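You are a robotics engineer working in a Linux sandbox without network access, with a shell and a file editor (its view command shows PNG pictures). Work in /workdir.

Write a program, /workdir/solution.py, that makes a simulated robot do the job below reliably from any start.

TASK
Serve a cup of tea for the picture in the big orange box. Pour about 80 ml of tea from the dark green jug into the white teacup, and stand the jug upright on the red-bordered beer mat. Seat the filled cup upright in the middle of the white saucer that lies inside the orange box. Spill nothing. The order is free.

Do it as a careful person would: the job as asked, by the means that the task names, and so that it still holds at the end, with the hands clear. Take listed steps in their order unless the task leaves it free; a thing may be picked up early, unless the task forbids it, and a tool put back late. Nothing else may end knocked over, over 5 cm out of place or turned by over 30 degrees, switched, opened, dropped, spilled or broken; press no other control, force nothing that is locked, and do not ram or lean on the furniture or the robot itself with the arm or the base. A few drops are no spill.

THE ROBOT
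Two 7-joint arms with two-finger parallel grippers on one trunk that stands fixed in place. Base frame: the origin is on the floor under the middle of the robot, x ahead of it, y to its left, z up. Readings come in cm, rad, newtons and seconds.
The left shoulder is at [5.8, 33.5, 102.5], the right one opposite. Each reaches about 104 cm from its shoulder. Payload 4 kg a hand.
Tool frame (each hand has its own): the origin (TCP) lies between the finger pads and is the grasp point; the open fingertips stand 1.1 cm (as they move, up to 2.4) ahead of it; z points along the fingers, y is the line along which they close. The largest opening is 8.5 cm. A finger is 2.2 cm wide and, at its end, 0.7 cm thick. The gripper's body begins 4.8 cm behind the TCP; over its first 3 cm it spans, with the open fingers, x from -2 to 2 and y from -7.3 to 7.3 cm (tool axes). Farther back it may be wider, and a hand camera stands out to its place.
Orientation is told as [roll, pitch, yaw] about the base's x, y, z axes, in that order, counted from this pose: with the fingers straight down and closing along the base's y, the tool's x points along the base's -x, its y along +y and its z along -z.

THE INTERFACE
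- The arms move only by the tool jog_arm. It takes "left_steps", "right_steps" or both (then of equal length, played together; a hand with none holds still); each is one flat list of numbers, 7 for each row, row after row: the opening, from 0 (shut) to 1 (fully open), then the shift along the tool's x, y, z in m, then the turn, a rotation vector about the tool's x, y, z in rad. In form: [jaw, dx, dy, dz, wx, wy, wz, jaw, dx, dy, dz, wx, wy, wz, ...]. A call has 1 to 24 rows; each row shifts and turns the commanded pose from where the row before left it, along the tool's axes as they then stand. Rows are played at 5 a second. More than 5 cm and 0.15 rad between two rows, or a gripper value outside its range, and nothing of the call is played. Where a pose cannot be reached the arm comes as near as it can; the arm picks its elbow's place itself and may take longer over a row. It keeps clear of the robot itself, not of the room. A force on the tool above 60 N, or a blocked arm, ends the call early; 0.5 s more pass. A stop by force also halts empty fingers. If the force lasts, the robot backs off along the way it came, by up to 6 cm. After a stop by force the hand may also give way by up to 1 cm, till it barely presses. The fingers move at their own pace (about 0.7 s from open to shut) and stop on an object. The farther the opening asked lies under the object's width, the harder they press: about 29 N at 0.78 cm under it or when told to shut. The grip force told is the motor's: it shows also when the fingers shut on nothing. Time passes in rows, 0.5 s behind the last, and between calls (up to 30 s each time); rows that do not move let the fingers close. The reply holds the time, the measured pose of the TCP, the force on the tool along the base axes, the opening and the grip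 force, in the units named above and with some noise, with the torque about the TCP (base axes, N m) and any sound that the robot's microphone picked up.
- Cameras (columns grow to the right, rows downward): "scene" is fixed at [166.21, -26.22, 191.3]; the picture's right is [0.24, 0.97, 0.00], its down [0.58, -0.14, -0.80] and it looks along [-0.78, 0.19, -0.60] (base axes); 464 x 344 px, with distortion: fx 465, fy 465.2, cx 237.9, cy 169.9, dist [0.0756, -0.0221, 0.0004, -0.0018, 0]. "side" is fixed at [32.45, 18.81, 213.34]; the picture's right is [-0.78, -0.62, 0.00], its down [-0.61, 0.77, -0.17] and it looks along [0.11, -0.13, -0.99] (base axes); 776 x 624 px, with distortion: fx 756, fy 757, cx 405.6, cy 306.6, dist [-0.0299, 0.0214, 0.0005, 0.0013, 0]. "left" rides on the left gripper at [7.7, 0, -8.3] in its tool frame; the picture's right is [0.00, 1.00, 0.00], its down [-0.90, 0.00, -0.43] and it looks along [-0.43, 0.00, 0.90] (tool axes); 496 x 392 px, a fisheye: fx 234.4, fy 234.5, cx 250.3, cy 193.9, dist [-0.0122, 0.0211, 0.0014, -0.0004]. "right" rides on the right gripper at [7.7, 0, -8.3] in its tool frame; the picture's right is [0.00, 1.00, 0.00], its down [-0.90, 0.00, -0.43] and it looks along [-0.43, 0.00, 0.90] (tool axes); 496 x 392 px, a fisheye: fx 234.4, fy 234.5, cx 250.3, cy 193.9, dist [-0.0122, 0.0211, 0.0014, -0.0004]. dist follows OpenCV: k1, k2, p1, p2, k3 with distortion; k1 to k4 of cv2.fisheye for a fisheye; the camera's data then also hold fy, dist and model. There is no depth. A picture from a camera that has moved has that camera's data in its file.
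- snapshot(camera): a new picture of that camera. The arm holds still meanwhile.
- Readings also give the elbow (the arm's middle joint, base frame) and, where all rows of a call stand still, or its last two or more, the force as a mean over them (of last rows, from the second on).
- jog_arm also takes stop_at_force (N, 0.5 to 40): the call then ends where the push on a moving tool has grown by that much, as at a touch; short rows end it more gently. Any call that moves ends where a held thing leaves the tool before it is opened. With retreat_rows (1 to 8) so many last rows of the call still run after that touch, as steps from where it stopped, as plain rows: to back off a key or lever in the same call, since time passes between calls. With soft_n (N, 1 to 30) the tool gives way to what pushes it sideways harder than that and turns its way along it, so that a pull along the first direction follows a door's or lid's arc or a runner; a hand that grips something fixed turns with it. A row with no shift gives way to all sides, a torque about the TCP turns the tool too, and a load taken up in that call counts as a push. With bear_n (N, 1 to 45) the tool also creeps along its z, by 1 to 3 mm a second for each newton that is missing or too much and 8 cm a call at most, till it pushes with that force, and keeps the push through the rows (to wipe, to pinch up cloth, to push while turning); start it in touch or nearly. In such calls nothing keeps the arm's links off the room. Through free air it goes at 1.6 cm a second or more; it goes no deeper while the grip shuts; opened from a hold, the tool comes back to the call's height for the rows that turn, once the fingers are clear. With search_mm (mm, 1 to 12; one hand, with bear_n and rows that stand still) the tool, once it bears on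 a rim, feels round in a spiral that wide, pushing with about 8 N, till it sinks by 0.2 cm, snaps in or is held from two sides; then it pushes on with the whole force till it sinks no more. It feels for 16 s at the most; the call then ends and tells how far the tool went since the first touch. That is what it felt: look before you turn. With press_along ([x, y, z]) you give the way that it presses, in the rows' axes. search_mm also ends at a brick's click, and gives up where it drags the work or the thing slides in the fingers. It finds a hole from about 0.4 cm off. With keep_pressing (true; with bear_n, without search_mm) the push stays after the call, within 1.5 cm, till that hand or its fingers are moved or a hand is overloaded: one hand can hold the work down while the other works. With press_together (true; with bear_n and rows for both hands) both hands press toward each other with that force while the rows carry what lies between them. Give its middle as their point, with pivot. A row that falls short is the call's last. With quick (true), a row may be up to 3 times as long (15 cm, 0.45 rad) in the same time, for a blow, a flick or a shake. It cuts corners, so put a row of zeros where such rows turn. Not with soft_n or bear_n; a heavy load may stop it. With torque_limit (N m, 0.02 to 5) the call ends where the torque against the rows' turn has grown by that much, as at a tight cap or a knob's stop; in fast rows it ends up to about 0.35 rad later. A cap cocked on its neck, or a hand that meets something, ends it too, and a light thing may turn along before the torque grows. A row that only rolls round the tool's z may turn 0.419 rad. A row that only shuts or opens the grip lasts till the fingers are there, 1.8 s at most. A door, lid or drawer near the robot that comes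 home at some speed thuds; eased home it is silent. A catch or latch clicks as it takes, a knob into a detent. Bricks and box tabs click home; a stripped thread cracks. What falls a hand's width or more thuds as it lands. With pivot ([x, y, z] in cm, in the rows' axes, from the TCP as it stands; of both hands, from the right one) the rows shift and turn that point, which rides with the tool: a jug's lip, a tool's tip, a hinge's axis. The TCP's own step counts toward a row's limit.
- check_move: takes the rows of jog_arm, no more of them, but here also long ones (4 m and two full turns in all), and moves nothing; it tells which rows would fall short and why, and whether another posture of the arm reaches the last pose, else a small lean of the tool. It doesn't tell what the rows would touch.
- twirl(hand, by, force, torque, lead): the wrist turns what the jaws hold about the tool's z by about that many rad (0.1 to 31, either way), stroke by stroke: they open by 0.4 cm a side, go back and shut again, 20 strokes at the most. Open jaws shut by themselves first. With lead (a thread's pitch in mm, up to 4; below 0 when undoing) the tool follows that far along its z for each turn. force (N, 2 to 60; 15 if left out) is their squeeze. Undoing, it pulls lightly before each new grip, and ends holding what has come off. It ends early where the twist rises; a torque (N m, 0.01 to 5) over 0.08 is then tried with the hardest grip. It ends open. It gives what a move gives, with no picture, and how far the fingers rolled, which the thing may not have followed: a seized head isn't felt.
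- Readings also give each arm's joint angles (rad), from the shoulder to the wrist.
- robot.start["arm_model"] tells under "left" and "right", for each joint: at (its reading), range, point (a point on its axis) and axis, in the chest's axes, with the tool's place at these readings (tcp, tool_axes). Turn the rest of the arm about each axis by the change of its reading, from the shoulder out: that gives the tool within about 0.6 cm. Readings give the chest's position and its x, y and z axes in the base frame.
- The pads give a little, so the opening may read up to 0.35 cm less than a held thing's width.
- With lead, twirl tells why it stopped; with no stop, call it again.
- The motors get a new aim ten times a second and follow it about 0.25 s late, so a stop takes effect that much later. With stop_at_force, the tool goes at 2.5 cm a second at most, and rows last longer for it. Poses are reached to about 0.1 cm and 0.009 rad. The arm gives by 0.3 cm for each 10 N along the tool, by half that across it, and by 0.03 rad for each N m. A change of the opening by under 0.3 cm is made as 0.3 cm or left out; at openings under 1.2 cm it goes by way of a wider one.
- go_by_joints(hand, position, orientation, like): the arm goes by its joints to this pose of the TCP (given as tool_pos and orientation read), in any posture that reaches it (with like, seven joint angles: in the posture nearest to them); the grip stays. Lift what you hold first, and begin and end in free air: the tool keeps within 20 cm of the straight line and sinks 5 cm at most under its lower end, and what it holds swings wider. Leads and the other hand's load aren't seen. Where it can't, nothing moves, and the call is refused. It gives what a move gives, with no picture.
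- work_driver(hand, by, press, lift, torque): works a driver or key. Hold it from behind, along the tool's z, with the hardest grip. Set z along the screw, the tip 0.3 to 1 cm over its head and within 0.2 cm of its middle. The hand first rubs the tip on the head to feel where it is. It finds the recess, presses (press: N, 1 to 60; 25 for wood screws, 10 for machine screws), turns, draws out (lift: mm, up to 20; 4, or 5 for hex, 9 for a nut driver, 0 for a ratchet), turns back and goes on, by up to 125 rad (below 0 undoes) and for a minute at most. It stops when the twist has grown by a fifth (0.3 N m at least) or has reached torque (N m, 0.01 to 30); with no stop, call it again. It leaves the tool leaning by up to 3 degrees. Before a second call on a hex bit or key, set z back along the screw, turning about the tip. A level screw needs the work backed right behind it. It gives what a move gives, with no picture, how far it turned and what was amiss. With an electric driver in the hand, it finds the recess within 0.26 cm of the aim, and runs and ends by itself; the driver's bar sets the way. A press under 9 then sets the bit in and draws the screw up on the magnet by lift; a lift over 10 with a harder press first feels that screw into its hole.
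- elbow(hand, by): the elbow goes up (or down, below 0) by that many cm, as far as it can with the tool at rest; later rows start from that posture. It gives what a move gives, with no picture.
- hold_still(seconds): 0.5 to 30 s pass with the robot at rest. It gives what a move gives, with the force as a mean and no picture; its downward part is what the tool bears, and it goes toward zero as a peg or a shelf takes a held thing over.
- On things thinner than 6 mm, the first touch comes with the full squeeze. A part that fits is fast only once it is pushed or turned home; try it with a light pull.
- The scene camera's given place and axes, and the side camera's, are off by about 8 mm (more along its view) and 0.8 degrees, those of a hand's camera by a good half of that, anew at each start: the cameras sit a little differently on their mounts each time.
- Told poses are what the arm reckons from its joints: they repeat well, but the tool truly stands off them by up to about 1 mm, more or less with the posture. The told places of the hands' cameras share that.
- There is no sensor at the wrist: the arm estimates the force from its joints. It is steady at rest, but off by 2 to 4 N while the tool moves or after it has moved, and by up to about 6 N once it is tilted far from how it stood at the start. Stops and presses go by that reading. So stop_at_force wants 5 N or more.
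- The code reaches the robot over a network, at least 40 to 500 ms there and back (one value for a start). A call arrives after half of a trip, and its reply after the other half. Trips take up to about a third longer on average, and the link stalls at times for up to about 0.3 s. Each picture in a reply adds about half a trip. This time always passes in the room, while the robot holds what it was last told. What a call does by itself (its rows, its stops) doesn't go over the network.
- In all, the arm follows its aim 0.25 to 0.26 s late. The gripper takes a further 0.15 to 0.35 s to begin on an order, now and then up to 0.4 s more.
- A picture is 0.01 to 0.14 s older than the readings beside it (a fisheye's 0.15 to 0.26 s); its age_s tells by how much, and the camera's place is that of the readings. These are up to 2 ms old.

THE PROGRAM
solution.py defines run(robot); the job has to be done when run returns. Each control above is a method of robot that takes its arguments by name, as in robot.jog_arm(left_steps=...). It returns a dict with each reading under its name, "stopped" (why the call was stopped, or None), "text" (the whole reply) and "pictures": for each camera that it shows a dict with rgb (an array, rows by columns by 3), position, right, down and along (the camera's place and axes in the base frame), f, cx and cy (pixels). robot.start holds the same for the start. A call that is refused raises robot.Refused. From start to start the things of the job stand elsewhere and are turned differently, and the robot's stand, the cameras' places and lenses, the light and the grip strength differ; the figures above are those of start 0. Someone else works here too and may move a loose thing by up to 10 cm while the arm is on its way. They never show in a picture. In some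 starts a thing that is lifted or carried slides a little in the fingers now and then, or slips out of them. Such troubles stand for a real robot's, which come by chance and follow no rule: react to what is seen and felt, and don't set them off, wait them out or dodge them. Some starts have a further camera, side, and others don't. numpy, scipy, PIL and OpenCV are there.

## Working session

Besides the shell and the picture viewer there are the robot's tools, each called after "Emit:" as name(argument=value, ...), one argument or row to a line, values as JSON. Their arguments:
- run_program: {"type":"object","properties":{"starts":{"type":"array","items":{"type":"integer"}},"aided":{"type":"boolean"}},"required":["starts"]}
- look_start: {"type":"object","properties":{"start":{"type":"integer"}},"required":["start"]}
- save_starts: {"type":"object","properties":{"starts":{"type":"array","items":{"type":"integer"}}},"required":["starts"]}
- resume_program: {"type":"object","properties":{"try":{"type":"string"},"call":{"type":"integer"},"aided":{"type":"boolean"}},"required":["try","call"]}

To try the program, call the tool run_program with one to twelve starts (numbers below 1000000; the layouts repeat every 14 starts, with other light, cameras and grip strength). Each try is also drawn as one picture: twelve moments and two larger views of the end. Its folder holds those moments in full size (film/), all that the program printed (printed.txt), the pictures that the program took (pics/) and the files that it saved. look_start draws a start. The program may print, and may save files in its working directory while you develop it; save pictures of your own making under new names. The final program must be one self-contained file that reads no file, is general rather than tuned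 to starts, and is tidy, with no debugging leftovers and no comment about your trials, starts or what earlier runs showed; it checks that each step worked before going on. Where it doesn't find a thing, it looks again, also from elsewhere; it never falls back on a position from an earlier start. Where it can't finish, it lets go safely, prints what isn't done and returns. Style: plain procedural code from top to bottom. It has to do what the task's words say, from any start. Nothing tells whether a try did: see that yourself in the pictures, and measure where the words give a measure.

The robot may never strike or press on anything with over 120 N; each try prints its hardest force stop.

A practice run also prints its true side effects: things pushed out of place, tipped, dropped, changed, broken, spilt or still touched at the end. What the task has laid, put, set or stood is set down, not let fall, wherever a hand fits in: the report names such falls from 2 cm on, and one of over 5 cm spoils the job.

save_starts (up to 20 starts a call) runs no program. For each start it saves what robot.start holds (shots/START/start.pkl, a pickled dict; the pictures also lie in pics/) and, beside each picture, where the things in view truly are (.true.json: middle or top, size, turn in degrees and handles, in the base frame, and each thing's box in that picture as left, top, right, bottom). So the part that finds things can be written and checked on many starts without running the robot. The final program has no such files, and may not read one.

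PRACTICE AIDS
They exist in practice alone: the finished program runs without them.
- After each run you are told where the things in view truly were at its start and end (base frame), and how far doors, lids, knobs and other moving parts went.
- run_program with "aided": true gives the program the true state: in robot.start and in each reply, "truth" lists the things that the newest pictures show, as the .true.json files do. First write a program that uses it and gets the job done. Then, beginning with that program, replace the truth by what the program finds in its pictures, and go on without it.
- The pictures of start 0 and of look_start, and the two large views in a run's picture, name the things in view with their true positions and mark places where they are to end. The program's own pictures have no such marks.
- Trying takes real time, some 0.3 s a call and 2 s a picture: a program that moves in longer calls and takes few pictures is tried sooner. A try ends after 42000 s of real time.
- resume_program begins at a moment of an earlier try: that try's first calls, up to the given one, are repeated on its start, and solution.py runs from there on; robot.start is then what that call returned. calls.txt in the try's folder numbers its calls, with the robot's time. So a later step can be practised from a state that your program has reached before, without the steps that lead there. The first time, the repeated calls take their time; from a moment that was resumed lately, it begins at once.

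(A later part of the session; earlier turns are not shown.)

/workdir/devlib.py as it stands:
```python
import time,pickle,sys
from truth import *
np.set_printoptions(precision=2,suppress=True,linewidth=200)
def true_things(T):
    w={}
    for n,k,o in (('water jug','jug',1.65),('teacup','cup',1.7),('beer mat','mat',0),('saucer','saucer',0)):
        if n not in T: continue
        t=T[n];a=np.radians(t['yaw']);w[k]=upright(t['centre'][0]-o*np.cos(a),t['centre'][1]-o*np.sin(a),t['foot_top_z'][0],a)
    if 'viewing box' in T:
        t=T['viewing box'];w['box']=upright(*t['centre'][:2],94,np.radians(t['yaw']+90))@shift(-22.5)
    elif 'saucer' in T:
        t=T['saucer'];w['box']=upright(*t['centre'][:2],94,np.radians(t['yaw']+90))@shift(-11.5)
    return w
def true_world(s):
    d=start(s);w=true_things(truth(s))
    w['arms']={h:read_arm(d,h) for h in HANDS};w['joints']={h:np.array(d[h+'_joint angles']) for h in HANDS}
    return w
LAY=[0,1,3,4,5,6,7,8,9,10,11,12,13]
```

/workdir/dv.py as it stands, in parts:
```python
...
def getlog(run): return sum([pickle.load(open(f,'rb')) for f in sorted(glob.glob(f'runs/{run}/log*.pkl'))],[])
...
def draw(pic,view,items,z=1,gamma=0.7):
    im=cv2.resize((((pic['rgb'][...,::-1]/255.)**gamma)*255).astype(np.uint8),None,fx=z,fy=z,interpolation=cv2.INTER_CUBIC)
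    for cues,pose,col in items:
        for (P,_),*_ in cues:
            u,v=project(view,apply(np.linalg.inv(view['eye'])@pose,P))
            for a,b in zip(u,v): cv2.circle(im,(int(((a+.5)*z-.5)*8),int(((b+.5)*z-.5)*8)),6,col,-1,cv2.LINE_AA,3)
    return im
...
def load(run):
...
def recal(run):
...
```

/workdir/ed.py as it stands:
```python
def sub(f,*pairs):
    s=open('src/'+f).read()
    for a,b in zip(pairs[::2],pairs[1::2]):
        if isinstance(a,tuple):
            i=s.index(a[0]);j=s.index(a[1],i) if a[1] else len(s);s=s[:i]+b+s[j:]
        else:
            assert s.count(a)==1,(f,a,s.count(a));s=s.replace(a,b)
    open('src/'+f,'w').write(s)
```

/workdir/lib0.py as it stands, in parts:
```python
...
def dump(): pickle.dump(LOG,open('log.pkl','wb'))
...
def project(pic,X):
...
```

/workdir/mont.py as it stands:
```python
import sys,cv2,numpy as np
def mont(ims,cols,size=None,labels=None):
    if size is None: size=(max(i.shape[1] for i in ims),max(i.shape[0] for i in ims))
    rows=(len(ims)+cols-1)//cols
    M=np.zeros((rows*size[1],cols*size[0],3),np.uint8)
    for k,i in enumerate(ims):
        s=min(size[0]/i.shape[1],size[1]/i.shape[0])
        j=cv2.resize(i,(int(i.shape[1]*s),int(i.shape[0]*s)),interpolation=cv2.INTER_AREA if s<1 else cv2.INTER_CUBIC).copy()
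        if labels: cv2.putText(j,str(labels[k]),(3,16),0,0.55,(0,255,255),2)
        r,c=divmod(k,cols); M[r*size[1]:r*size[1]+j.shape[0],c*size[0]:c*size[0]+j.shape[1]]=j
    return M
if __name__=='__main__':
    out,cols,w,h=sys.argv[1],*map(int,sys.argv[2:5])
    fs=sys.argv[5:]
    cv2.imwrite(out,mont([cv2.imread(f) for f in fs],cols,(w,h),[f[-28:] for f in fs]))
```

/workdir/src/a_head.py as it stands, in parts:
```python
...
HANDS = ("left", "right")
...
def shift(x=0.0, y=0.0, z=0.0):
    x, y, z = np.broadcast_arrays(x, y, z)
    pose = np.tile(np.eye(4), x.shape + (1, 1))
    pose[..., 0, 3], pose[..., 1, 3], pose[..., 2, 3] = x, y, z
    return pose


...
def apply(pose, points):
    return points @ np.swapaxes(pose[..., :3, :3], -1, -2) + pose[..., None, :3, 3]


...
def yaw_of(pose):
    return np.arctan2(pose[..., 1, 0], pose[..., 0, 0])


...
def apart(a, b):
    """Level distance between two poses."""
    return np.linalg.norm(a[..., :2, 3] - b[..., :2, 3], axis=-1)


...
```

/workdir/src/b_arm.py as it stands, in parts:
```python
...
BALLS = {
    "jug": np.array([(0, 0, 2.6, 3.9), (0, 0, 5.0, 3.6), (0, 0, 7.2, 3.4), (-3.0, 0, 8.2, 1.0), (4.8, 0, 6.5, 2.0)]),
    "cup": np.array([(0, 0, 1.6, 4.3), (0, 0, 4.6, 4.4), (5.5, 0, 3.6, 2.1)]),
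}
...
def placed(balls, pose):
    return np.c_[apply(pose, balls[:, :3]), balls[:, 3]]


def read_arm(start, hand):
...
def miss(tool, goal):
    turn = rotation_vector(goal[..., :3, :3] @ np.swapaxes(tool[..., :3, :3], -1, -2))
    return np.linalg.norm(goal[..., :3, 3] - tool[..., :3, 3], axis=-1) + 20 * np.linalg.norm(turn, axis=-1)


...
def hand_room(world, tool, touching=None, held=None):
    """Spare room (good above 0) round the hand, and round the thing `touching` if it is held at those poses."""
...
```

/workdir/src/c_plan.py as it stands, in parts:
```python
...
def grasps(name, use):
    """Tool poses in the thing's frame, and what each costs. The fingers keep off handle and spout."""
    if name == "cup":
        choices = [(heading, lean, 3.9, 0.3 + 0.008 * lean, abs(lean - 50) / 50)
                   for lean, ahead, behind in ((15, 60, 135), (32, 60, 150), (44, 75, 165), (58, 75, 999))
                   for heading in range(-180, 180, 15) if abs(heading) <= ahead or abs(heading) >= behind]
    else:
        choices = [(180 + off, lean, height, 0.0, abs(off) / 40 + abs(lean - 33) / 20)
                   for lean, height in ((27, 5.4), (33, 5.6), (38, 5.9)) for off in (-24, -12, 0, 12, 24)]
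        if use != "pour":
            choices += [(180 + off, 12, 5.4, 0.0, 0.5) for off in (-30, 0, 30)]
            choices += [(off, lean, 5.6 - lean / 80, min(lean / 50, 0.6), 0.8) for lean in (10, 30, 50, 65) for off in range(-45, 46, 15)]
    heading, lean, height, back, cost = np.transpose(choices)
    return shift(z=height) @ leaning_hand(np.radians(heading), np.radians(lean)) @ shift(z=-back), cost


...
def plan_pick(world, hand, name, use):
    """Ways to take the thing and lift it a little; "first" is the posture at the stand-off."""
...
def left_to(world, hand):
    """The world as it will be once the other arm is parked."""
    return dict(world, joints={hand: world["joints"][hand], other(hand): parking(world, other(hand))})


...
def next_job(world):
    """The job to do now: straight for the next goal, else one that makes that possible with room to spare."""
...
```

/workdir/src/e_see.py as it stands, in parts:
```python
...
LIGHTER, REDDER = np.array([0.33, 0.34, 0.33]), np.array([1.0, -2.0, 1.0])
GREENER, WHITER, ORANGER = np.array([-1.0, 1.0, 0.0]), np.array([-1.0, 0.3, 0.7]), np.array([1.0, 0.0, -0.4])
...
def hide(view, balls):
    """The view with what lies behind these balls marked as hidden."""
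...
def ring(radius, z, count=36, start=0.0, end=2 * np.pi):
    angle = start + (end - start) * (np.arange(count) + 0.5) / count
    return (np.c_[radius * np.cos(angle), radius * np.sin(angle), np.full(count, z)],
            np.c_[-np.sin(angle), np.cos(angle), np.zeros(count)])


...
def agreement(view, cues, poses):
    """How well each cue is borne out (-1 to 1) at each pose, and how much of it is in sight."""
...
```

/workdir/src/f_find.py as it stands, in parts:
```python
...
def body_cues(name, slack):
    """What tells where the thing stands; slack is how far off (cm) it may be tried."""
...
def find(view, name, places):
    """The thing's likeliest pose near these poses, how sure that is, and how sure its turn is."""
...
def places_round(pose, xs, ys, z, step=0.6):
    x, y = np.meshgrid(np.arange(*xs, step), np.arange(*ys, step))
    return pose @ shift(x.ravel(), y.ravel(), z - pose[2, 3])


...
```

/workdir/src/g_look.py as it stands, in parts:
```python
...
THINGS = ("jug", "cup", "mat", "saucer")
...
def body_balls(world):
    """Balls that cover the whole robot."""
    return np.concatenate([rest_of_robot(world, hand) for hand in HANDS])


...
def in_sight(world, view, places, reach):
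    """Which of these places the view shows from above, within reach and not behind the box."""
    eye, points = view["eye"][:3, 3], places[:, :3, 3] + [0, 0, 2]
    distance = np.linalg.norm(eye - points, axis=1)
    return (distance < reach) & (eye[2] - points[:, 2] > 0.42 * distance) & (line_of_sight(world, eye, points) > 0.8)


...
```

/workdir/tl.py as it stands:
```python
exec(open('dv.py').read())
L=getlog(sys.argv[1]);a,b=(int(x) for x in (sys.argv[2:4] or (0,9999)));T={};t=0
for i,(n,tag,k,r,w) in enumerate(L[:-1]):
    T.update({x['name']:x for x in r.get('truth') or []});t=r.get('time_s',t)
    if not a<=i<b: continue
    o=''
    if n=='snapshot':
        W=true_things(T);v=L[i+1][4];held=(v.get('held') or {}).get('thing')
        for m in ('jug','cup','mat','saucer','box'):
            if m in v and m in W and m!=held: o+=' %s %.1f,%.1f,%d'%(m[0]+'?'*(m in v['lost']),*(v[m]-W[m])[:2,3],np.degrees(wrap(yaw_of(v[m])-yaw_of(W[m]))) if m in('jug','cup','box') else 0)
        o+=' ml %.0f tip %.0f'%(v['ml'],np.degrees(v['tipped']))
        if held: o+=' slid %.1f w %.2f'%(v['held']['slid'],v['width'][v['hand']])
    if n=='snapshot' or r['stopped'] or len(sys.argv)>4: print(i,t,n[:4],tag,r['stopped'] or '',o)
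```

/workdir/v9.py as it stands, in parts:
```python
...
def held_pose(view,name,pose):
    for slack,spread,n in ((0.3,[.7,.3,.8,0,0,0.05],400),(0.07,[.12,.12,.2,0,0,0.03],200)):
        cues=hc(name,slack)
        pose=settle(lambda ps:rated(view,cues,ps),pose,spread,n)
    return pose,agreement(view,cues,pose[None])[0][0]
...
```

```bash
cd /workdir && cat g3.py; cat d6.py; cat s1.py; cat s2.py
```

```text
exec(open('dv.py').read())
def pts(n):
    H=line(HANDLES[n],.2)[0];H=np.c_[H,np.full(len(H),.45)]
    R=line(JUG_OUTLINE,.2)[0] if n=='jug' else ring(4.05,6.2,80)[0]
    return np.r_[H,np.c_[R,np.zeros(len(R))]]
def clear(n,g):
    P=pts(n);x,y,z=np.abs(apply(np.linalg.inv(g),P[:,:3]).T)*[[1],[1],[0]]+apply(np.linalg.inv(g),P[:,:3]).T*[[0],[0],[1]]
    palm=np.hypot(np.maximum(x-2,0),np.maximum(z+4.85,0));body=np.hypot(np.maximum(np.hypot(x,y)-3.8,0),np.maximum(z+8.3,0))
    inner=np.interp(z,[-5.6,-4.65,-2.9,-2.6],[2.05,2.85,4.2,4.26]);kn=np.hypot(np.maximum(x-2,0),np.maximum((inner-y)*.75,0))+9*(z>-2.7)
    pad=np.hypot(np.hypot(np.maximum(x-1.1,0),np.maximum(z-1.4,0)),np.maximum(4.0-y,0))+9*(P[:,3]==0)
    return [(np.minimum(palm,body)-P[:,3]).min(),(kn-P[:,3]).min(),(pad-P[:,3]).min()]
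for n,use in (('cup','serve'),('jug','move')):
    G,_=grasps(n,use);T={}
    for g in G:
        h=round(np.degrees(np.arctan2(g[1,2],g[0,2])));l=round(np.degrees(np.arccos(-g[2,2])))
        if h>=0 or h==-180: T.setdefault(l,[]).append('%d:%.1f/%.1f/%.1f'%(abs(h),*clear(n,g)))
    for l in T: print(n,l,' '.join(T[l]))
# bad sightings and false losses: d6.py RUNS
exec(open('dv.py').read())
ims=[];lab=[]
for run in sys.argv[1:]:
    for i,tag,v,p,w,a,W in load(run):
        held=(w['held'] or {}).get('thing')
        for n in THINGS:
            if n==held or n not in a or n not in W: continue
            new=n not in w or not np.array_equal(w[n],a[n]);e=apart(a[n],W[n]);y=abs(np.degrees(wrap(yaw_of(a[n])-yaw_of(W[n])))) if n in BALLS else 0
            if new and (e>1.0 or y>12) or n in a['lost'] and (n not in w['lost'] or tag=='put'):
                print(run,i,tag,n,'held',held,'err %.1f yaw %.0f d %.0f'%(e,y,np.linalg.norm(a[n][:3,3]-v['eye'][:3,3])),'LOST'*(n in a['lost']))
                ims.append(draw(p,v,[(body_cues(n,.3)[:1],a[n],(0,255,255))]));lab.append(f'{run[9:]} {i} {n}')
if ims: cv2.imwrite('my/a.png',mont(ims[:16],4,labels=lab))
# true and false scores -> my/s1_RUN.pkl
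exec(open('dv.py').read())
for run in sys.argv[1:]:
    R=[];last=None
    for i,tag,v,p,w,a,W in recal(run):
        if last is not None and miss(last,v['eye'])<2: continue
        last=v['eye'];held=(w['held'] or {}).get('thing');w['box']=a['box']
        balls=np.r_[body_balls(w),placed(BALLS[held],held_pose(w))] if held else body_balls(w)
        v1=hide(v,balls);v2=hide(v,np.concatenate([balls]+[placed(BALLS[o],W[o]) for o in BALLS if o in W and o!=held]))
        for n in THINGS:
            if n==held or n not in W: continue
            u=v1 if n in BALLS else v2;t=W[n];d=np.linalg.norm(t[:3,3]-v['eye'][:3,3]);r=dict(run=run,i=i,tag=tag,n=n,d=d,held=held,up=(v['eye']-t)[2,3]/d)
            r['seen']=agreement(u,body_cues(n,.35),t[None])[1].min()*in_sight(w,u,t[None],62)[0]
            if r['seen']>.3:
                pose,r['sc'],r['ts']=find(u,n,places_round(shift(*t[:3,3]),(-1.3,1.3),(-1.3,1.3),t[2,3]));r['err']=apart(pose,t);r['yaw']=np.degrees(wrap(yaw_of(pose)-yaw_of(t)))
            P=places_round(shift(*t[:3,3]),(-13,13),(-13,13),t[2,3]);P=P[in_sight(w,u,P,62)&(apart(P,t)>4)]
            if len(P):
                pose,sc,_=find(u,n,P)
                if apart(pose,t)>2.5: r['false']=sc;r['fseen']=agreement(u,body_cues(n,.35),pose[None])[1].min();r['fd']=apart(pose,t)
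            R.append(r)
    pickle.dump(R,open(f'my/s1_{run}.pkl','wb'))
import pickle,glob,numpy as np,sys
np.set_printoptions(precision=2,suppress=True,linewidth=200)
R=sum([pickle.load(open(f,'rb')) for f in glob.glob(f'my/s1_{sys.argv[1]}*.pkl')],[])
q=lambda x:np.percentile(x,[0,3,10,50,90,97,100]) if len(x) else ''
for n in ('jug','cup','mat','saucer'):
    X=[r for r in R if r['n']==n];print(n)
    for lo,hi in ((.9,2),(.6,.9),(.3,.6)):
        for d0,d1 in ((0,32),(32,62)):
            Y=[r for r in X if lo<r['seen']<=hi and d0<r['d']<=d1]
            if Y: print('  seen>%.1f d<%d n=%d'%(lo,d1,len(Y)),'sc',q([r['sc'] for r in Y]),'err',np.percentile([r['err'] for r in Y],[50,90,100]))
    for lo,hi in ((.85,2),(-1,.85)):
        Y=[r for r in X if 'false' in r and lo<r['fseen']<=hi];print('  false seen>%.1f n=%d'%(lo,len(Y)),q([r['false'] for r in Y]))
    if n in('jug','cup'):
        for lo,hi in ((0,.2),(.2,.3),(.3,.4),(.4,1)):
            Y=[r for r in X if r['seen']>.6 and lo<r['ts']<=hi];print('  turn>%.1f n=%d'%(lo,len(Y)),q([abs(r['yaw']) for r in Y]))
```

```bash
cd /workdir && export OMP_NUM_THREADS=1 && python tl.py 017_start1 0 110 | cut -c1-170; echo; python tl.py 017_start3 | cut -c1-170
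```

```text
11 30.3 snap survey/look_at   j 0.6,-0.1,0 c 0.0,0.0,3 m 0.1,-0.0,0 b -0.1,-0.2,-1 ml 0 tip 0
25 64.0 snap survey/look_at   j 0.6,-0.1,0 c 0.0,0.0,3 m 0.1,-0.0,0 s -0.3,0.3,0 b 0.4,3.2,-4 ml 0 tip 0
36 92.0 snap pick   j 0.1,0.2,-3 c 0.0,0.0,3 m 0.1,-0.0,0 s -0.3,0.3,0 b 0.4,3.2,-4 ml 0 tip 0
39 98.2 snap pick   j 0.1,0.1,-3 c 0.0,0.0,3 m 0.1,-0.0,0 s -0.3,0.3,0 b 0.4,3.2,-4 ml 0 tip 0
42 105.2 snap pick   c 0.0,0.0,3 m 0.1,-0.0,0 s -0.3,0.3,0 b 0.4,3.2,-4 ml 0 tip 0 slid 0.0 w 6.50
44 107.5 snap carry   c 0.0,0.0,3 m 0.1,-0.0,0 s -0.3,0.3,0 b 0.4,3.2,-4 ml 0 tip 0 slid 0.0 w 6.35
45 111.2 jog_ let_go/set_down stopped in row 13 (left hand): the force on the tool changed by as much as was asked; the commanded pose now lies on the row's line, as far 
46 112.7 jog_ let_go/set_down stopped in row 4 (left hand): the force on the tool changed by as much as was asked; the commanded pose now lies on the row's line, as far a
53 128.3 snap survey/look_at   j -0.1,-0.1,0 c -0.1,-0.0,2 m 0.1,-0.0,0 s -0.3,0.3,0 b 0.4,3.2,-4 ml 0 tip 0
58 141.5 snap pick   j 0.1,0.2,-4 c -0.1,-0.0,2 m 0.1,-0.0,0 s -0.3,0.3,0 b 0.4,3.2,-4 ml 0 tip 0
61 147.5 snap pick   j 0.1,0.1,-2 c -0.1,-0.0,2 m 0.1,-0.0,0 s -0.3,0.3,0 b 0.4,3.2,-4 ml 0 tip 0
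64 154.6 snap pick   c -0.1,-0.0,2 m 0.1,-0.0,0 s -0.3,0.3,0 b 0.4,3.2,-4 ml 0 tip 0 slid 0.0 w 6.50
66 156.8 snap carry   c -0.1,-0.0,2 m 0.1,-0.0,0 s -0.3,0.3,0 b 0.4,3.2,-4 ml 0 tip 0 slid 0.0 w 6.50
68 160.1 snap carry   c -0.4,0.1,-1 m 0.1,-0.0,0 s -0.3,0.3,0 b 0.4,3.2,-4 ml 0 tip 0 slid 0.0 w 6.50
70 163.4 snap carry   c -0.2,-0.0,-1 m 0.1,-0.0,0 s -0.3,0.3,0 b 0.4,3.2,-4 ml 0 tip 0 slid 0.0 w 6.50
72 166.6 snap carry   c -0.2,-0.3,0 m 0.1,-0.0,0 s -0.3,0.3,0 b 0.4,3.2,-4 ml 0 tip 0 slid 0.0 w 6.50
74 170.3 snap carry   c -0.2,-0.2,2 m 0.1,-0.0,0 s -0.3,0.3,0 b 0.4,3.2,-4 ml 0 tip 0 slid 0.0 w 6.50
77 175.5 snap pour   c -0.1,-0.2,0 m 0.1,-0.0,0 s -0.3,0.3,0 b 0.4,3.2,-4 ml 0 tip 30 slid 0.0 w 6.50
80 181.3 snap pour   c -0.1,-0.2,0 m 0.1,-0.0,0 s -0.3,0.3,0 b 0.4,3.2,-4 ml 0 tip 35 slid 0.0 w 6.50
83 187.2 snap pour   c -0.2,-0.2,2 m 0.1,-0.0,0 s -0.3,0.3,0 b 0.4,3.2,-4 ml 0 tip 40 slid 0.0 w 6.50
86 192.8 snap pour   c -0.1,-0.2,2 m 0.1,-0.0,0 s -0.3,0.3,0 b 0.4,3.2,-4 ml 0 tip 44 slid 0.0 w 6.50
89 198.7 snap pour   c -0.1,-0.2,2 m 0.1,-0.0,0 s -0.3,0.3,0 b 0.4,3.2,-4 ml 0 tip 44 slid 0.0 w 6.38
91 206.2 jog_ let_go/set_down stopped in row 13 (left hand): the force on the tool changed by as much as was asked; the commanded pose now lies on the row's line, as far 
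92 208.3 jog_ let_go/set_down stopped in row 7 (left hand): the force on the tool changed by as much as was asked; the commanded pose now lies on the row's line, as far a
96 216.8 snap survey/look_at   j? 0.4,0.1,-4 c -0.1,-0.2,2 m -0.1,-0.2,0 s -0.3,0.3,0 b 0.3,3.2,-5 ml 0 tip 44
99 223.8 snap survey/look_at   j? 0.4,0.1,-4 c -0.1,-0.2,2 m -0.1,-0.0,0 s -0.3,0.3,0 b 0.5,0.4,-2 ml 0 tip 44
101 228.2 snap survey/look_at   j -0.3,-0.1,-4 c -0.1,-0.2,2 m 0.0,-0.1,0 s -0.3,0.3,0 b 0.1,0.3,-2 ml 0 tip 44

10 27.5 snap survey/look_at   j 0.2,0.0,2 c -0.4,-0.1,0 m -0.1,-0.3,0 b 0.2,0.3,0 ml 0 tip 0
16 41.5 snap survey/look_at   j 0.2,0.0,2 c -0.4,-0.1,0 m -0.1,-0.3,0 s -0.5,-0.3,0 b 0.2,0.4,0 ml 0 tip 0
20 50.0 snap pick   j -0.1,-0.2,2 c -0.4,0.1,3 m -0.1,-0.4,0 s -0.5,-0.3,0 b 0.2,0.4,0 ml 0 tip 0
23 55.2 snap pick   j -0.1,-0.1,-6 c -0.5,0.2,4 m -0.2,-0.4,0 s -0.5,-0.3,0 b 0.2,0.4,0 ml 0 tip 0
26 61.2 snap pick   c -0.5,0.2,4 m -0.1,-0.4,0 s -0.5,-0.3,0 b 0.2,0.4,0 ml 0 tip 0 slid 0.0 w 6.45
28 63.2 snap carry   c -0.5,0.2,4 m -0.1,-0.4,0 s -0.5,-0.3,0 b 0.2,0.4,0 ml 0 tip 0 slid 0.0 w 6.45
30 66.1 snap carry   c -0.5,0.3,1 m -0.1,-0.4,0 s -0.5,-0.3,0 b 0.2,0.4,0 ml 0 tip 0 slid 0.0 w 6.45
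32 68.6 snap carry   c -0.4,0.3,4 m -0.0,-0.4,0 s -0.5,-0.3,0 b 0.2,0.4,0 ml 0 tip 0 slid 0.0 w 6.45
34 71.1 snap carry   c -0.3,0.3,1 m -0.0,-0.4,0 s -0.5,-0.3,0 b 0.2,0.4,0 ml 0 tip 0 slid 0.0 w 6.45
36 73.9 snap carry   c -0.2,0.1,0 m -0.0,-0.4,0 s -0.5,-0.3,0 b 0.2,0.4,0 ml 0 tip 0 slid 0.0 w 6.45
38 76.7 snap carry   c -0.2,0.2,0 m -0.0,-0.4,0 s -0.5,-0.3,0 b 0.2,0.4,0 ml 0 tip 0 slid 0.0 w 6.45
40 79.3 snap carry   c -0.2,0.2,3 m -0.0,-0.4,0 s -0.5,-0.3,0 b 0.2,0.4,0 ml 0 tip 0 slid 0.0 w 6.36
42 82.1 snap carry   c -0.1,-0.0,1 m -0.0,-0.4,0 s -0.5,-0.3,0 b 0.2,0.4,0 ml 0 tip 0 slid 0.0 w 6.36
44 84.9 snap carry   c -0.0,-0.0,0 m -0.0,-0.4,0 s -0.5,-0.3,0 b 0.2,0.4,0 ml 0 tip 0 slid 0.0 w 6.36
47 89.5 snap pour   c -0.0,0.1,-1 m -0.0,-0.4,0 s -0.5,-0.3,0 b 0.2,0.4,0 ml 0 tip 30 slid 0.0 w 6.36
50 94.5 snap pour   c -0.0,0.1,-1 m -0.0,-0.4,0 s -0.5,-0.3,0 b 0.2,0.4,0 ml 0 tip 35 slid 0.0 w 6.36
53 99.5 snap pour   c -0.0,0.1,-1 m -0.0,-0.4,0 s -0.5,-0.3,0 b 0.2,0.4,0 ml 0 tip 40 slid 0.0 w 6.36
56 104.7 snap pour   c 0.0,0.1,-3 m -0.0,-0.4,0 s -0.5,-0.3,0 b 0.2,0.4,0 ml 0 tip 44 slid 0.0 w 6.36
59 109.9 snap pour   c 0.1,0.1,-3 m -0.0,-0.4,0 s -0.5,-0.3,0 b 0.2,0.4,0 ml 0 tip 49 slid 0.0 w 6.36
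62 114.8 snap pour   c 0.1,0.1,-3 m -0.0,-0.4,0 s -0.5,-0.3,0 b 0.2,0.4,0 ml 0 tip 54 slid 0.0 w 6.36
65 120.2 snap pour   c 0.1,0.2,-3 m -0.0,-0.4,0 s -0.5,-0.3,0 b 0.2,0.4,0 ml 0 tip 59 slid 0.0 w 6.36
68 125.3 snap pour   c 0.1,0.2,-3 m -0.0,-0.4,0 s -0.5,-0.3,0 b 0.2,0.4,0 ml 31 tip 64 slid 0.0 w 6.36
71 130.4 snap pour   c 0.1,0.2,-3 m -0.0,-0.4,0 s -0.5,-0.3,0 b 0.2,0.4,0 ml 63 tip 67 slid 0.0 w 6.36
74 135.1 snap pour   c 0.1,0.3,-3 m -0.0,-0.4,0 s -0.5,-0.3,0 b 0.2,0.4,0 ml 74 tip 69 slid 0.0 w 6.36
77 139.1 snap pour   c 0.1,0.3,-3 m -0.0,-0.4,0 s -0.5,-0.3,0 b 0.2,0.4,0 ml 84 tip 69 slid 0.0 w 6.36
81 148.4 snap pour   c 0.1,0.3,-3 m -0.0,-0.4,0 s -0.5,-0.3,0 b 0.2,0.4,0 ml 84 tip 69 slid 0.0 w 6.32
82 151.1 jog_ let_go/set_down stopped in row 10 (left hand): the force on the tool changed by as much as was asked; the commanded pose now lies on the row's line, as far 
83 152.5 jog_ let_go/set_down stopped in row 4 (left hand): the force on the tool changed by as much as was asked; the commanded pose now lies on the row's line, as far a
88 162.2 snap survey/look_at   j -0.3,-0.1,0 c 0.1,0.3,-3 m -0.0,-0.4,0 s -0.5,-0.3,0 b 0.2,0.2,0 ml 84 tip 69
```

```bash
cd /workdir && export OMP_NUM_THREADS=1 && for s in 4 6 8 9 11 19 26; do echo "== $s"; python tl.py 017_start$s | grep ' pour' | awk '{for(i=1;i<=NF;i++) if($i=="ml") printf "%s@%s ", $(i+1), $(i+3)}'; echo; done; python g3.py
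```

```text
== 4
0@30 21@35 41@40 60@44 76@45 81@45 81@45 
== 6
0@30 0@35 0@40 0@44 0@49 0@54 0@59 0@64 39@69 61@73 71@74 78@74 83@74 
== 8
0@30 0@35 0@40 0@44 0@49 0@54 0@59 38@64 59@68 82@68 91@68 
== 9
0@30 0@35 0@40 0@44 0@49 0@54 0@59 0@64 34@69 52@74 66@76 75@78 78@78 79@78 
== 11
0@30 0@35 0@40 0@44 0@49 0@54 22@59 48@64 71@66 77@66 82@66 
== 19
0@30 0@35 0@40 0@44 0@49 0@54 0@59 35@64 64@67 74@68 87@68 87@68 
== 26
0@30 0@35 0@40 0@44 0@49 0@54 0@59 27@64 54@69 66@72 75@73 84@73 89@73 
cup 15 180:2.3/1.9/4.5 0:2.3/1.9/4.9 15:2.3/1.8/4.0 30:2.3/1.8/3.0 45:2.3/1.9/2.0 60:2.3/1.8/0.9 135:2.3/1.9/1.4 150:2.3/1.8/2.5 165:2.3/1.8/3.5
cup 32 180:1.3/0.8/4.1 0:1.3/0.8/4.8 15:1.3/0.8/3.8 30:1.3/0.8/2.9 45:1.3/0.8/1.9 60:1.3/0.8/1.0 150:1.3/0.8/1.9 165:1.3/0.8/3.0
cup 44 180:0.8/0.8/3.8 0:1.0/0.8/4.7 15:1.0/0.8/3.8 30:1.0/0.8/2.8 45:1.0/0.8/1.8 60:1.0/0.8/0.8 75:1.0/0.8/0.0 165:0.7/0.8/2.6
cup 58 0:1.0/0.9/4.8 15:1.0/0.9/3.9 30:1.0/0.9/2.9 45:1.0/0.9/1.8 60:1.0/0.9/0.8 75:1.0/0.9/0.0
jug 27 156:0.4/0.7/2.1 168:0.4/0.9/2.9 180:0.5/0.9/3.7
jug 33 156:0.1/0.5/2.0 168:0.2/1.0/2.9 180:0.2/1.0/3.6
jug 38 156:0.1/0.4/1.9 168:0.1/1.1/2.8 180:0.1/1.2/3.6
jug 12 150:1.4/0.8/2.2 180:1.5/0.8/4.0
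jug 10 0:1.6/0.9/4.5 15:1.5/0.9/3.7 30:1.5/0.9/2.8 45:1.5/0.7/1.9
jug 30 0:0.6/1.0/4.8 15:0.7/1.1/4.0 30:0.8/0.9/3.2 45:1.0/0.6/2.4
jug 50 0:0.2/1.2/4.8 15:0.3/1.2/4.1 30:0.5/0.9/3.4 45:0.8/0.6/2.5
jug 65 0:0.4/1.6/4.8 15:0.5/1.4/4.1 30:0.8/1.0/3.3 45:1.1/0.9/2.6
```

```bash
cd /workdir && export OMP_NUM_THREADS=1 && cat > ed1.py <<'E'
from ed import sub
sub('c_plan.py','((15, 60, 135), (32, 60, 150), (44, 75, 165), (58, 75, 999))','((15, 60, 135), (32, 60, 150), (44, 60, 165), (58, 60, 999))')
E
python ed1.py; cat > q1.py <<'E'
# plan from a logged state: q1.py RUN [index]
exec(open('dv.py').read())
L=getlog(sys.argv[1]);w=dict(L[int(sys.argv[2]) if len(sys.argv)>2 else -1][4],arms={h:read_arm(L[0][3],h) for h in HANDS})
B=np.linalg.inv(w['box'])
for n in THINGS: print(n,(B@w[n])[:3,3],np.degrees(yaw_of(B@w[n])).round())
print('apart',apart(w['jug'],w['cup']),'ml',w['ml'])
for m in (0.6,0):
  for h in HANDS:
    f=left_to(dict(w,margin=m),h)
    for n,use in (('jug','pour'),('jug','move'),('cup','move')):
        G,_=grasps(n,use);r=hand_room(f,w[n]@G,n);r2=hand_room(f,w[n]@G,n,np.tile(w[n],(len(G),1,1)))
        print(m,h,n,use,'hand room %.1f held %.1f'%(r.max(),r2.max()),len(plan_pick(f,h,n,use)['room']))
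t=time.time()
try: j=next_job(w);print({k:v for k,v in j.items() if k!='plan'},j['plan']['room'])
except Trouble as e: print(e)
print(time.time()-t)
E
python q1.py 017_start1; python q1.py 017_start3
```

```text
jug [33.65 53.7   0.  ] 37.0
cup [26.84 48.24  0.  ] -98.0
mat [44.44 67.4   0.  ] 31.0
saucer [11.07  0.57  6.4 ] -3.0
apart 8.726330210965358 ml 0.0
0.6 left jug pour hand room 14.2 held -0.1 0
0.6 left jug move hand room 14.2 held -0.1 0
0.6 left cup move hand room 8.5 held -1.6 0
0.6 right jug pour hand room 14.2 held -0.1 0
0.6 right jug move hand room 14.2 held -0.1 0
0.6 right cup move hand room 8.5 held -1.6 0
0 left jug pour hand room 14.2 held -0.1 0
0 left jug move hand room 14.2 held -0.1 0
0 left cup move hand room 8.5 held -1.6 0
0 right jug pour hand room 14.2 held -0.1 0
0 right jug move hand room 14.2 held -0.1 0
0 right cup move hand room 8.5 held -1.6 0
the arms find no way to handle the jug
1.9082520008087158
jug [17.62 42.08  0.  ] 10.0
cup [ 8.94 41.9   0.  ] 176.0
mat [16.51 75.45  0.  ] -17.0
saucer [10.59 -0.    6.4 ] -0.0
apart 8.685150664828075 ml 83.702
0.6 left jug pour hand room 8.8 held -0.3 0
0.6 left jug move hand room 8.8 held -0.3 0
0.6 left cup move hand room 6.2 held -1.8 0
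0.6 right jug pour hand room 8.8 held -0.3 0
0.6 right jug move hand room 8.8 held -0.3 0
0.6 right cup move hand room 6.2 held -1.8 0
0 left jug pour hand room 8.8 held -0.3 0
0 left jug move hand room 8.8 held -0.3 0
0 left cup move hand room 6.2 held -1.8 0
0 right jug pour hand room 8.8 held -0.3 0
0 right jug move hand room 8.8 held -0.3 0
0 right cup move hand room 6.2 held -1.8 0
the arms find no way to handle the jug
1.4115324020385742
```

```bash
cd /workdir && export OMP_NUM_THREADS=1 && ls my/s1_* ; (python s1.py 017_start1 017_start3 017_start4 017_start6 017_start8 & python s1.py 017_start9 017_start11 017_start19 017_start26; wait); cat > s3.py <<'E'
import pickle,glob,numpy as np,sys
np.set_printoptions(precision=2,suppress=True,linewidth=200)
R=sum([pickle.load(open(f,'rb')) for f in glob.glob(f'my/s1_{sys.argv[1]}*.pkl')],[])
H={'jug':8.6,'cup':6.2,'mat':0,'saucer':2.3}
q=lambda x,p=(0,5,50,95,100):np.percentile(x,p) if len(x) else ''
for n in H:
    X=[r for r in R if r['n']==n];print(n)
    for r in X: z=r['up']*r['d'];l=np.sqrt(r['d']**2-z*z);r['s']=(z-H[n])/np.hypot(l,z-H[n])
    for lo,hi in ((0,.35),(.35,.45),(.45,.55),(.55,.7),(.7,1)):
        Y=[r for r in X if lo<r['s']<=hi and r['seen']>.85];F=[r['false'] for r in X if lo<r['s']<=hi and 'false' in r]
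        if Y: print('  sin>%.2f n=%d'%(lo,len(Y)),'sc',q([r['sc'] for r in Y]),'err',q([r['err'] for r in Y],(50,90,100)),'yaw',q([abs(r['yaw']) for r in Y],(50,90,100)).round() if H[n]>3 else '','false',q(F,(50,95,100)))
    if H[n]>3:
        for lo,hi in ((0,.2),(.2,.3),(.3,.4),(.4,.5),(.5,1)):
            Y=[r for r in X if r['seen']>.6 and lo<r['ts']<=hi and r['s']>.45];print('  turn>%.1f n=%d'%(lo,len(Y)),q([abs(r['yaw']) for r in Y],(50,80,90,97,100)))
E
python s3.py 017
```

```text
my/s1_016_start4.pkl
my/s1_016_start5.pkl
my/s1_016_start7.pkl
jug
  sin>0.35 n=2 sc [0.4  0.4  0.42 0.44 0.44] err [1.85 2.17 2.25] yaw [19. 33. 36.] false [0.2  0.31 0.31]
  sin>0.45 n=8 sc [0.25 0.29 0.38 0.5  0.52] err [0.71 1.26 1.34] yaw [  6. 114. 154.] false [0.31 0.34 0.34]
  sin>0.55 n=7 sc [0.2  0.23 0.42 0.45 0.45] err [0.31 1.24 1.98] yaw [  4.  66. 158.] false [0.27 0.37 0.38]
  sin>0.70 n=72 sc [0.1  0.39 0.52 0.58 0.6 ] err [0.22 0.37 0.61] yaw [  1.   4. 145.] false [0.18 0.27 0.32]
  turn>0.0 n=0 
  turn>0.2 n=5 [145.  147.5 152.5 156.  157.5]
  turn>0.3 n=16 [  3.    11.    72.   128.17 154.5 ]
  turn>0.4 n=26 [ 2.25  4.    4.5   6.75 12.  ]
  turn>0.5 n=44 [0.5  1.5  2.5  3.35 4.  ]
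cup
  sin>0.45 n=3 sc [0.38 0.39 0.43 0.49 0.49] err [0.5  0.65 0.68] yaw [2. 2. 2.] false [0.09 0.12 0.13]
  sin>0.55 n=24 sc [0.33 0.34 0.45 0.61 0.61] err [0.25 0.56 1.41] yaw [1. 3. 6.] false [0.08 0.12 0.16]
  sin>0.70 n=122 sc [0.14 0.32 0.59 0.66 0.68] err [0.22 0.36 0.68] yaw [2. 3. 4.] false [0.1  0.13 0.17]
  turn>0.0 n=3 [160.5  164.1  165.3  166.14 166.5 ]
  turn>0.2 n=11 [  4.5 100.5 108.  141.6 156. ]
  turn>0.3 n=16 [1.75 3.   3.25 4.87 6.  ]
  turn>0.4 n=40 [1.5 2.5 3.  3.5 3.5]
  turn>0.5 n=135 [1.5  2.   3.   3.49 3.5 ]
mat
  sin>0.45 n=11 sc [0.49 0.52 0.64 0.72 0.73] err [0.6  0.71 1.65] yaw  false [0.19 0.28 0.44]
  sin>0.55 n=11 sc [0.54 0.55 0.65 0.79 0.79] err [0.3  0.54 1.57] yaw  false [0.18 0.3  0.35]
  sin>0.70 n=39 sc [0.4  0.5  0.75 0.8  0.81] err [0.16 0.4  0.58] yaw  false [0.22 0.32 0.43]
saucer
  sin>0.35 n=2 sc [0.73 0.73 0.75 0.77 0.77] err [0.55 0.56 0.56] yaw  false [0.28 0.37 0.39]
  sin>0.45 n=5 sc [0.73 0.73 0.75 0.78 0.79] err [0.82 1.2  1.21] yaw  false [0.39 0.55 0.57]
  sin>0.55 n=8 sc [0.68 0.69 0.73 0.79 0.8 ] err [0.65 1.31 2.25] yaw  false [0.23 0.34 0.36]
  sin>0.70 n=13 sc [0.69 0.69 0.74 0.75 0.76] err [0.33 0.83 1.8 ] yaw  false [0.24 0.32 0.34]
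```

```bash
cd /workdir && export OMP_NUM_THREADS=1 && cat > q2.py <<'E'
import pickle,glob
exec(open('dv.py').read())
R=sum([pickle.load(open(f,'rb')) for f in glob.glob('my/s1_017*.pkl')],[])
X=[r for r in R if r['n']=='jug' and r['seen']>.85 and r['up']>.72]
X=sorted(X,key=lambda r:r['sc'])[:8]+sorted(X,key=lambda r:r['ts'])[:4]
ims=[];lab=[];C={}
for r in X:
    if r['run'] not in C: C[r['run']]={x[0]:x for x in recal(r['run'])}
    i,tag,v,p,w,a,W=C[r['run']][r['i']]
    u,vv=project(v,apply(np.linalg.inv(v['eye'])@W['jug'],np.array([[0,0,7.]])));h=int(2400/r['d'])
    im=cv2.getRectSubPix((((p['rgb'][...,::-1]/255.)**.6)*255).astype(np.uint8),(2*h,2*h),(float(u[0]),float(vv[0])))
    ims.append(cv2.resize(im,(280,280),interpolation=cv2.INTER_CUBIC));lab.append('%s %d %.2f %.2f'%(r['run'][9:],i,r['sc'],r['ts']))
    print(lab[-1],agreement(v,body_cues('jug',.15),W['jug'][None])[0],'yaw',r['yaw'].round())
cv2.imwrite('my/a.png',mont(ims,4,labels=lab))
E
python q2.py
```

```text
1 96 0.10 0.29 [[ 0.08 -0.17  0.68]] yaw -12.0
1 99 0.25 0.20 [[ 0.19 -0.09  0.77]] yaw 145.0
1 101 0.32 0.22 [[0.21 0.06 0.77]] yaw 145.0
11 140 0.35 0.42 [[0.35 0.33 0.46]] yaw -2.0
9 133 0.41 0.47 [[0.55 0.31 0.7 ]] yaw 0.0
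6 127 0.42 0.45 [[0.38 0.48 0.5 ]] yaw 4.0
26 157 0.43 0.36 [[0.23 0.55 0.29]] yaw 0.0
1 58 0.44 0.42 [[0.43 0.52 0.51]] yaw -4.0
1 99 0.25 0.20 [[ 0.19 -0.09  0.77]] yaw 145.0
1 101 0.32 0.22 [[0.21 0.06 0.77]] yaw 145.0
1 96 0.10 0.29 [[ 0.08 -0.17  0.68]] yaw -12.0
3 10 0.54 0.31 [[0.49 0.5  0.75]] yaw 3.0
```

View /workdir/my/a.png

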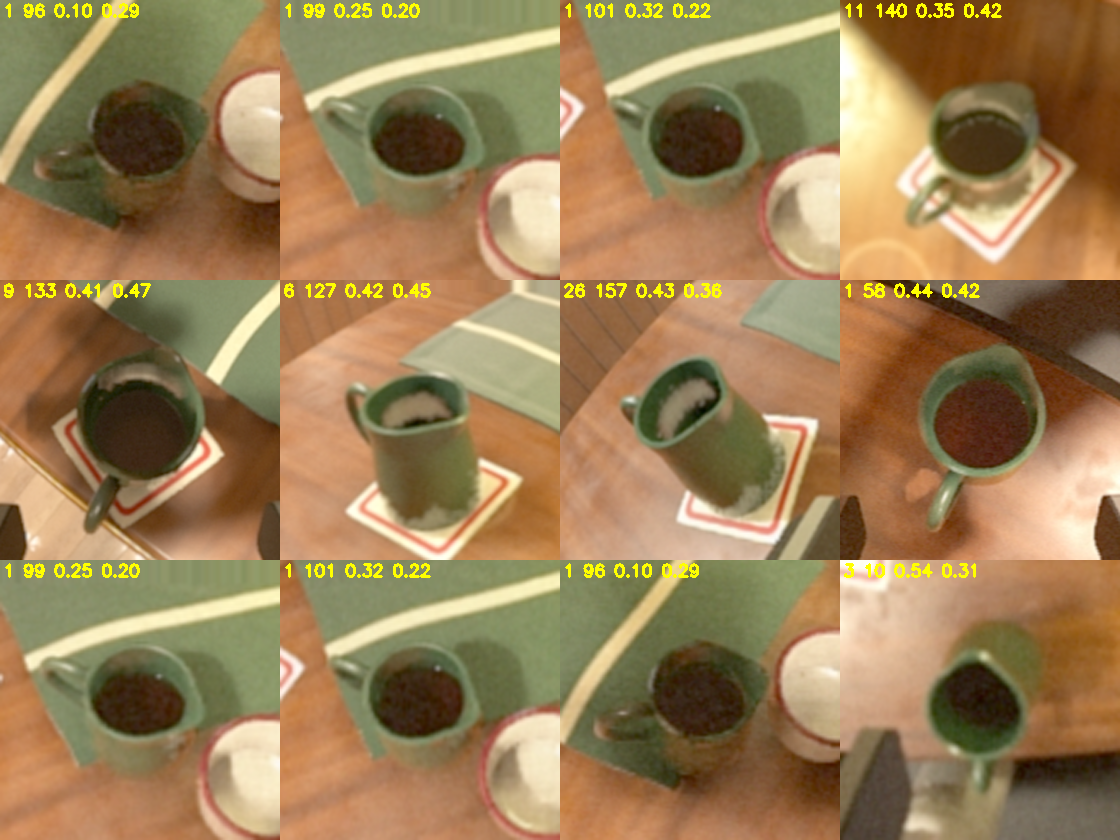

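```bash
cd /workdir && export OMP_NUM_THREADS=1 && cat > q3.py <<'E'
# dump views for cue experiments
exec(open('dv.py').read())
D=[]
for run in sorted(glob.glob('runs/01[67]*/log*.pkl')):
    run=run.split('/')[1];last=None
    for i,tag,v,p,w,a,W in recal(run):
        held=(w['held'] or {}).get('thing')
        if held=='jug' or 'jug' not in W or last is not None and miss(last,v['eye'])<2: continue
        last=v['eye'];w['box']=a['box']
        v=hide(v,np.r_[body_balls(w),placed(BALLS[held],held_pose(w))] if held else body_balls(w))
        D.append((run,i,tag,dict(v,colour=v['colour'].astype(np.float16),depth=v['depth'].astype(np.float16)),w['box'],W['jug']))
pickle.dump(D,open('/tmp/jugviews.pkl','wb'));print(len(D))
E
python q3.py; cat > q4.py <<'E'
exec(open('dv.py').read())
D=pickle.load(open('/tmp/jugviews.pkl','rb'));old=body_cues
def variant(k):
    def cues(name,slack):
        rim=ring(2.87,8.5,24 if slack>.25 else 60);A=old(name,slack)
        if k=='A': return A
        if k=='B': return [A[0],(rim,-0.1,-2.0,GREENER+.3*LIGHTER,.3),A[2]]
        if k=='C': return [A[0],A[1],(rim,-0.1,-2.0,GREENER+.3*LIGHTER,.3),A[2]]
        if k=='D': return [(rim,.15-slack,.15+slack,GREENER-.8*LIGHTER,.3),(rim,-0.3,1.5,GREENER-.5*LIGHTER,.3),(rim,0,-2.0,GREENER+.3*LIGHTER,.3),A[2]]
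        if k=='E': return [A[0],(rim,-0.3,1.5,GREENER-.5*LIGHTER,.3),(rim,0,-.25-2*slack,LIGHTER,.3),A[2]]
    return cues
def steep(v,P): o=v['eye'][:3,3]-P[...,:3,3]-[0,0,8.6];return o[...,2]/np.linalg.norm(o,axis=-1)
for k in sys.argv[1:]:
    body_cues=variant(k);T=[];F=[];tw=[]
    for run,i,tag,v,box,t in D:
        v=dict(v,colour=v['colour'].astype(np.float32),depth=v['depth'].astype(np.float32));w={'box':box}
        if steep(v,t)>.6 and agreement(v,old('jug',.35),t[None])[1].min()>.85 and in_sight(w,v,t[None],62)[0]:
            p,sc,ts=find(v,'jug',places_round(shift(*t[:3,3]),(-1.3,1.3),(-1.3,1.3),t[2,3]));(tw if run=='017_start1' and i>90 else T).append((sc,apart(p,t)))
        P=places_round(shift(*t[:3,3]),(-20,20),(-20,20),t[2,3]);P=P[in_sight(w,v,P,62)&(apart(P,t)>4)&(steep(v,P)>.6)]
        if len(P):
            p,sc,_=find(v,'jug',P)
            if apart(p,t)>2.5: F.append(sc)
    T=np.array(T);print(k,len(T),'true',np.percentile(T[:,0],[0,3,10,50]),'err',np.percentile(T[:,1],[50,90,100]),'towel',np.ravel(tw),'false',np.percentile(F,[50,90,97,100]),flush=True)
E
(python q4.py A B C & python q4.py D E; wait)
```

```text
192
A 70 true [0.29 0.41 0.44 0.52] err [0.21 0.35 2.12] towel [0.1  0.45 0.27 0.51 0.32 0.35] false [0.21 0.29 0.33 0.38]
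D 70 true [0.25 0.48 0.52 0.59] err [0.19 0.37 1.62] towel [0.39 0.27 0.48 0.19 0.49 0.11] false [0.26 0.35 0.4  0.5 ]
B 70 true [0.2  0.47 0.5  0.56] err [0.21 0.36 3.32] towel [0.37 0.29 0.43 0.25 0.43 0.18] false [0.26 0.34 0.45 0.51]
E 70 true [0.31 0.38 0.47 0.55] err [0.15 0.27 1.98] towel [0.34 0.28 0.42 0.18 0.42 0.13] false [0.23 0.32 0.35 0.45]
C 70 true [0.22 0.43 0.47 0.53] err [0.2  0.36 1.24] towel [0.12 0.39 0.3  0.36 0.36 0.35] false [0.19 0.3  0.34 0.38]
```

```bash
cd /workdir && export OMP_NUM_THREADS=1 && python - <<'E'
s=open('q4.py').read()
s=s.replace("    return cues\n","""        if k=='F': return [A[0],(rim,-0.3,1.5,GREENER-.5*LIGHTER,.3),(rim,0,-.25-2*slack,LIGHTER,.3),(rim,0,-2.0,GREENER+.3*LIGHTER,.3),A[2]]
        if k=='G': return [A[0],(rim,-0.3,1.5,GREENER-.3*LIGHTER,.3),(rim,0,-.25-2*slack,LIGHTER,.3),A[2]]
        if k=='H': return [A[0],(rim,-0.3,1.5,GREENER-.5*LIGHTER,.3),(rim,0,-.25-2*slack,LIGHTER+.5*GREENER,.25),A[2]]
        if k=='I': return [A[0],(rim,-0.3,1.5,GREENER-.5*LIGHTER,.3),(rim,0,-.25-2*slack,LIGHTER,.3),(rim,-1.2,0,GREENER*-1-LIGHTER,.4),(rim,-1.0,1.0,-LIGHTER,.4)]
    return cues
""")
s=s.replace("if apart(p,t)>2.5: F.append(sc)","if apart(p,t)>2.5: F.append(sc);FF.append((round(float(sc),2),run[4:],i,round(float(apart(p,t))),round(float(agreement(v,old('jug',.35),p[None])[1].min()),1)))").replace("tw=[]","tw=[];FF=[]").replace("np.percentile(F,[50,90,97,100]),","np.percentile(F,[50,90,97,100]),sorted(FF)[-4:],")
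open('q4.py','w').write(s)
E
(python q4.py E F G & python q4.py H I; wait)
```

```text
E 70 true [0.31 0.38 0.47 0.55] err [0.13 0.27 1.98] towel [0.34 0.27 0.42 0.18 0.42 0.13] false [0.23 0.32 0.35 0.45] [(0.36, 'start4', 138, 10, 1.0), (0.36, 'start9', 14, 19, 1.0), (0.42, 'start4', 140, 10, 1.0), (0.45, 'start4', 142, 9, 1.0)]
H 70 true [0.32 0.41 0.48 0.56] err [0.14 0.29 1.97] towel [0.35 0.4  0.42 0.17 0.43 0.16] false [0.24 0.32 0.36 0.45] [(0.36, 'start4', 138, 10, 1.0), (0.36, 'start9', 14, 19, 1.0), (0.41, 'start4', 140, 10, 1.0), (0.45, 'start4', 142, 9, 1.0)]
F 70 true [0.28 0.39 0.49 0.55] err [0.14 0.29 1.97] towel [0.34 0.23 0.43 0.19 0.44 0.13] false [0.23 0.31 0.35 0.44] [(0.35, 'start4', 138, 10, 1.0), (0.36, 'start9', 14, 19, 1.0), (0.41, 'start4', 140, 10, 1.0), (0.44, 'start4', 142, 9, 1.0)]
I 70 true [0.33 0.37 0.45 0.55] err [0.14 0.28 2.08] towel [0.34 0.23 0.43 0.19 0.44 0.15] false [0.23 0.31 0.34 0.44] [(0.34, 'start4', 138, 10, 1.0), (0.36, 'start9', 14, 19, 1.0), (0.4, 'start4', 140, 10, 1.0), (0.44, 'start4', 142, 9, 1.0)]
G 70 true [0.3  0.37 0.47 0.54] err [0.14 0.27 1.08] towel [0.25 0.58 0.4  0.26 0.41 0.15] false [0.22 0.31 0.34 0.44] [(0.34, 'start9', 14, 19, 1.0), (0.35, 'start4', 138, 10, 1.0), (0.41, 'start4', 140, 10, 1.0), (0.44, 'start4', 142, 9, 1.0)]
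```

```bash
cd /workdir && export OMP_NUM_THREADS=1 && cat > q5.py <<'E'
exec(open('q4.py').read().split("for k in sys.argv")[0])
body_cues=variant('H');ims=[];lab=[]
for run,i,tag,v,box,t in D:
    v=dict(v,colour=v['colour'].astype(np.float32),depth=v['depth'].astype(np.float32));w={'box':box};pic={'rgb':np.clip(np.exp(v['colour'])-10,0,255)}
    if steep(v,t)>.6 and agreement(v,old('jug',.35),t[None])[1].min()>.85 and in_sight(w,v,t[None],62)[0]:
        p,sc,ts=find(v,'jug',places_round(shift(*t[:3,3]),(-1.3,1.3),(-1.3,1.3),t[2,3]))
        if apart(p,t)>.7: ims.append(draw(pic,v,[(old('jug',.3)[:1],p,(0,255,255))]));lab.append(f'T {run[4:]} {i} {sc:.2f}')
    if (run[4:],i) in (('start4',140),('start4',142),('start9',14)) and run[:3]=='017':
        P=places_round(shift(*t[:3,3]),(-20,20),(-20,20),t[2,3]);P=P[in_sight(w,v,P,62)&(apart(P,t)>4)&(steep(v,P)>.6)]
        p,sc,_=find(v,'jug',P);ims.append(draw(pic,v,[(old('jug',.3)[:1],p,(0,255,255))]));lab.append(f'F {run[4:]} {i} {sc:.2f}')
cv2.imwrite('my/a.png',mont(ims,3,labels=lab))
E
python q5.py
```

```text
(no output)
```

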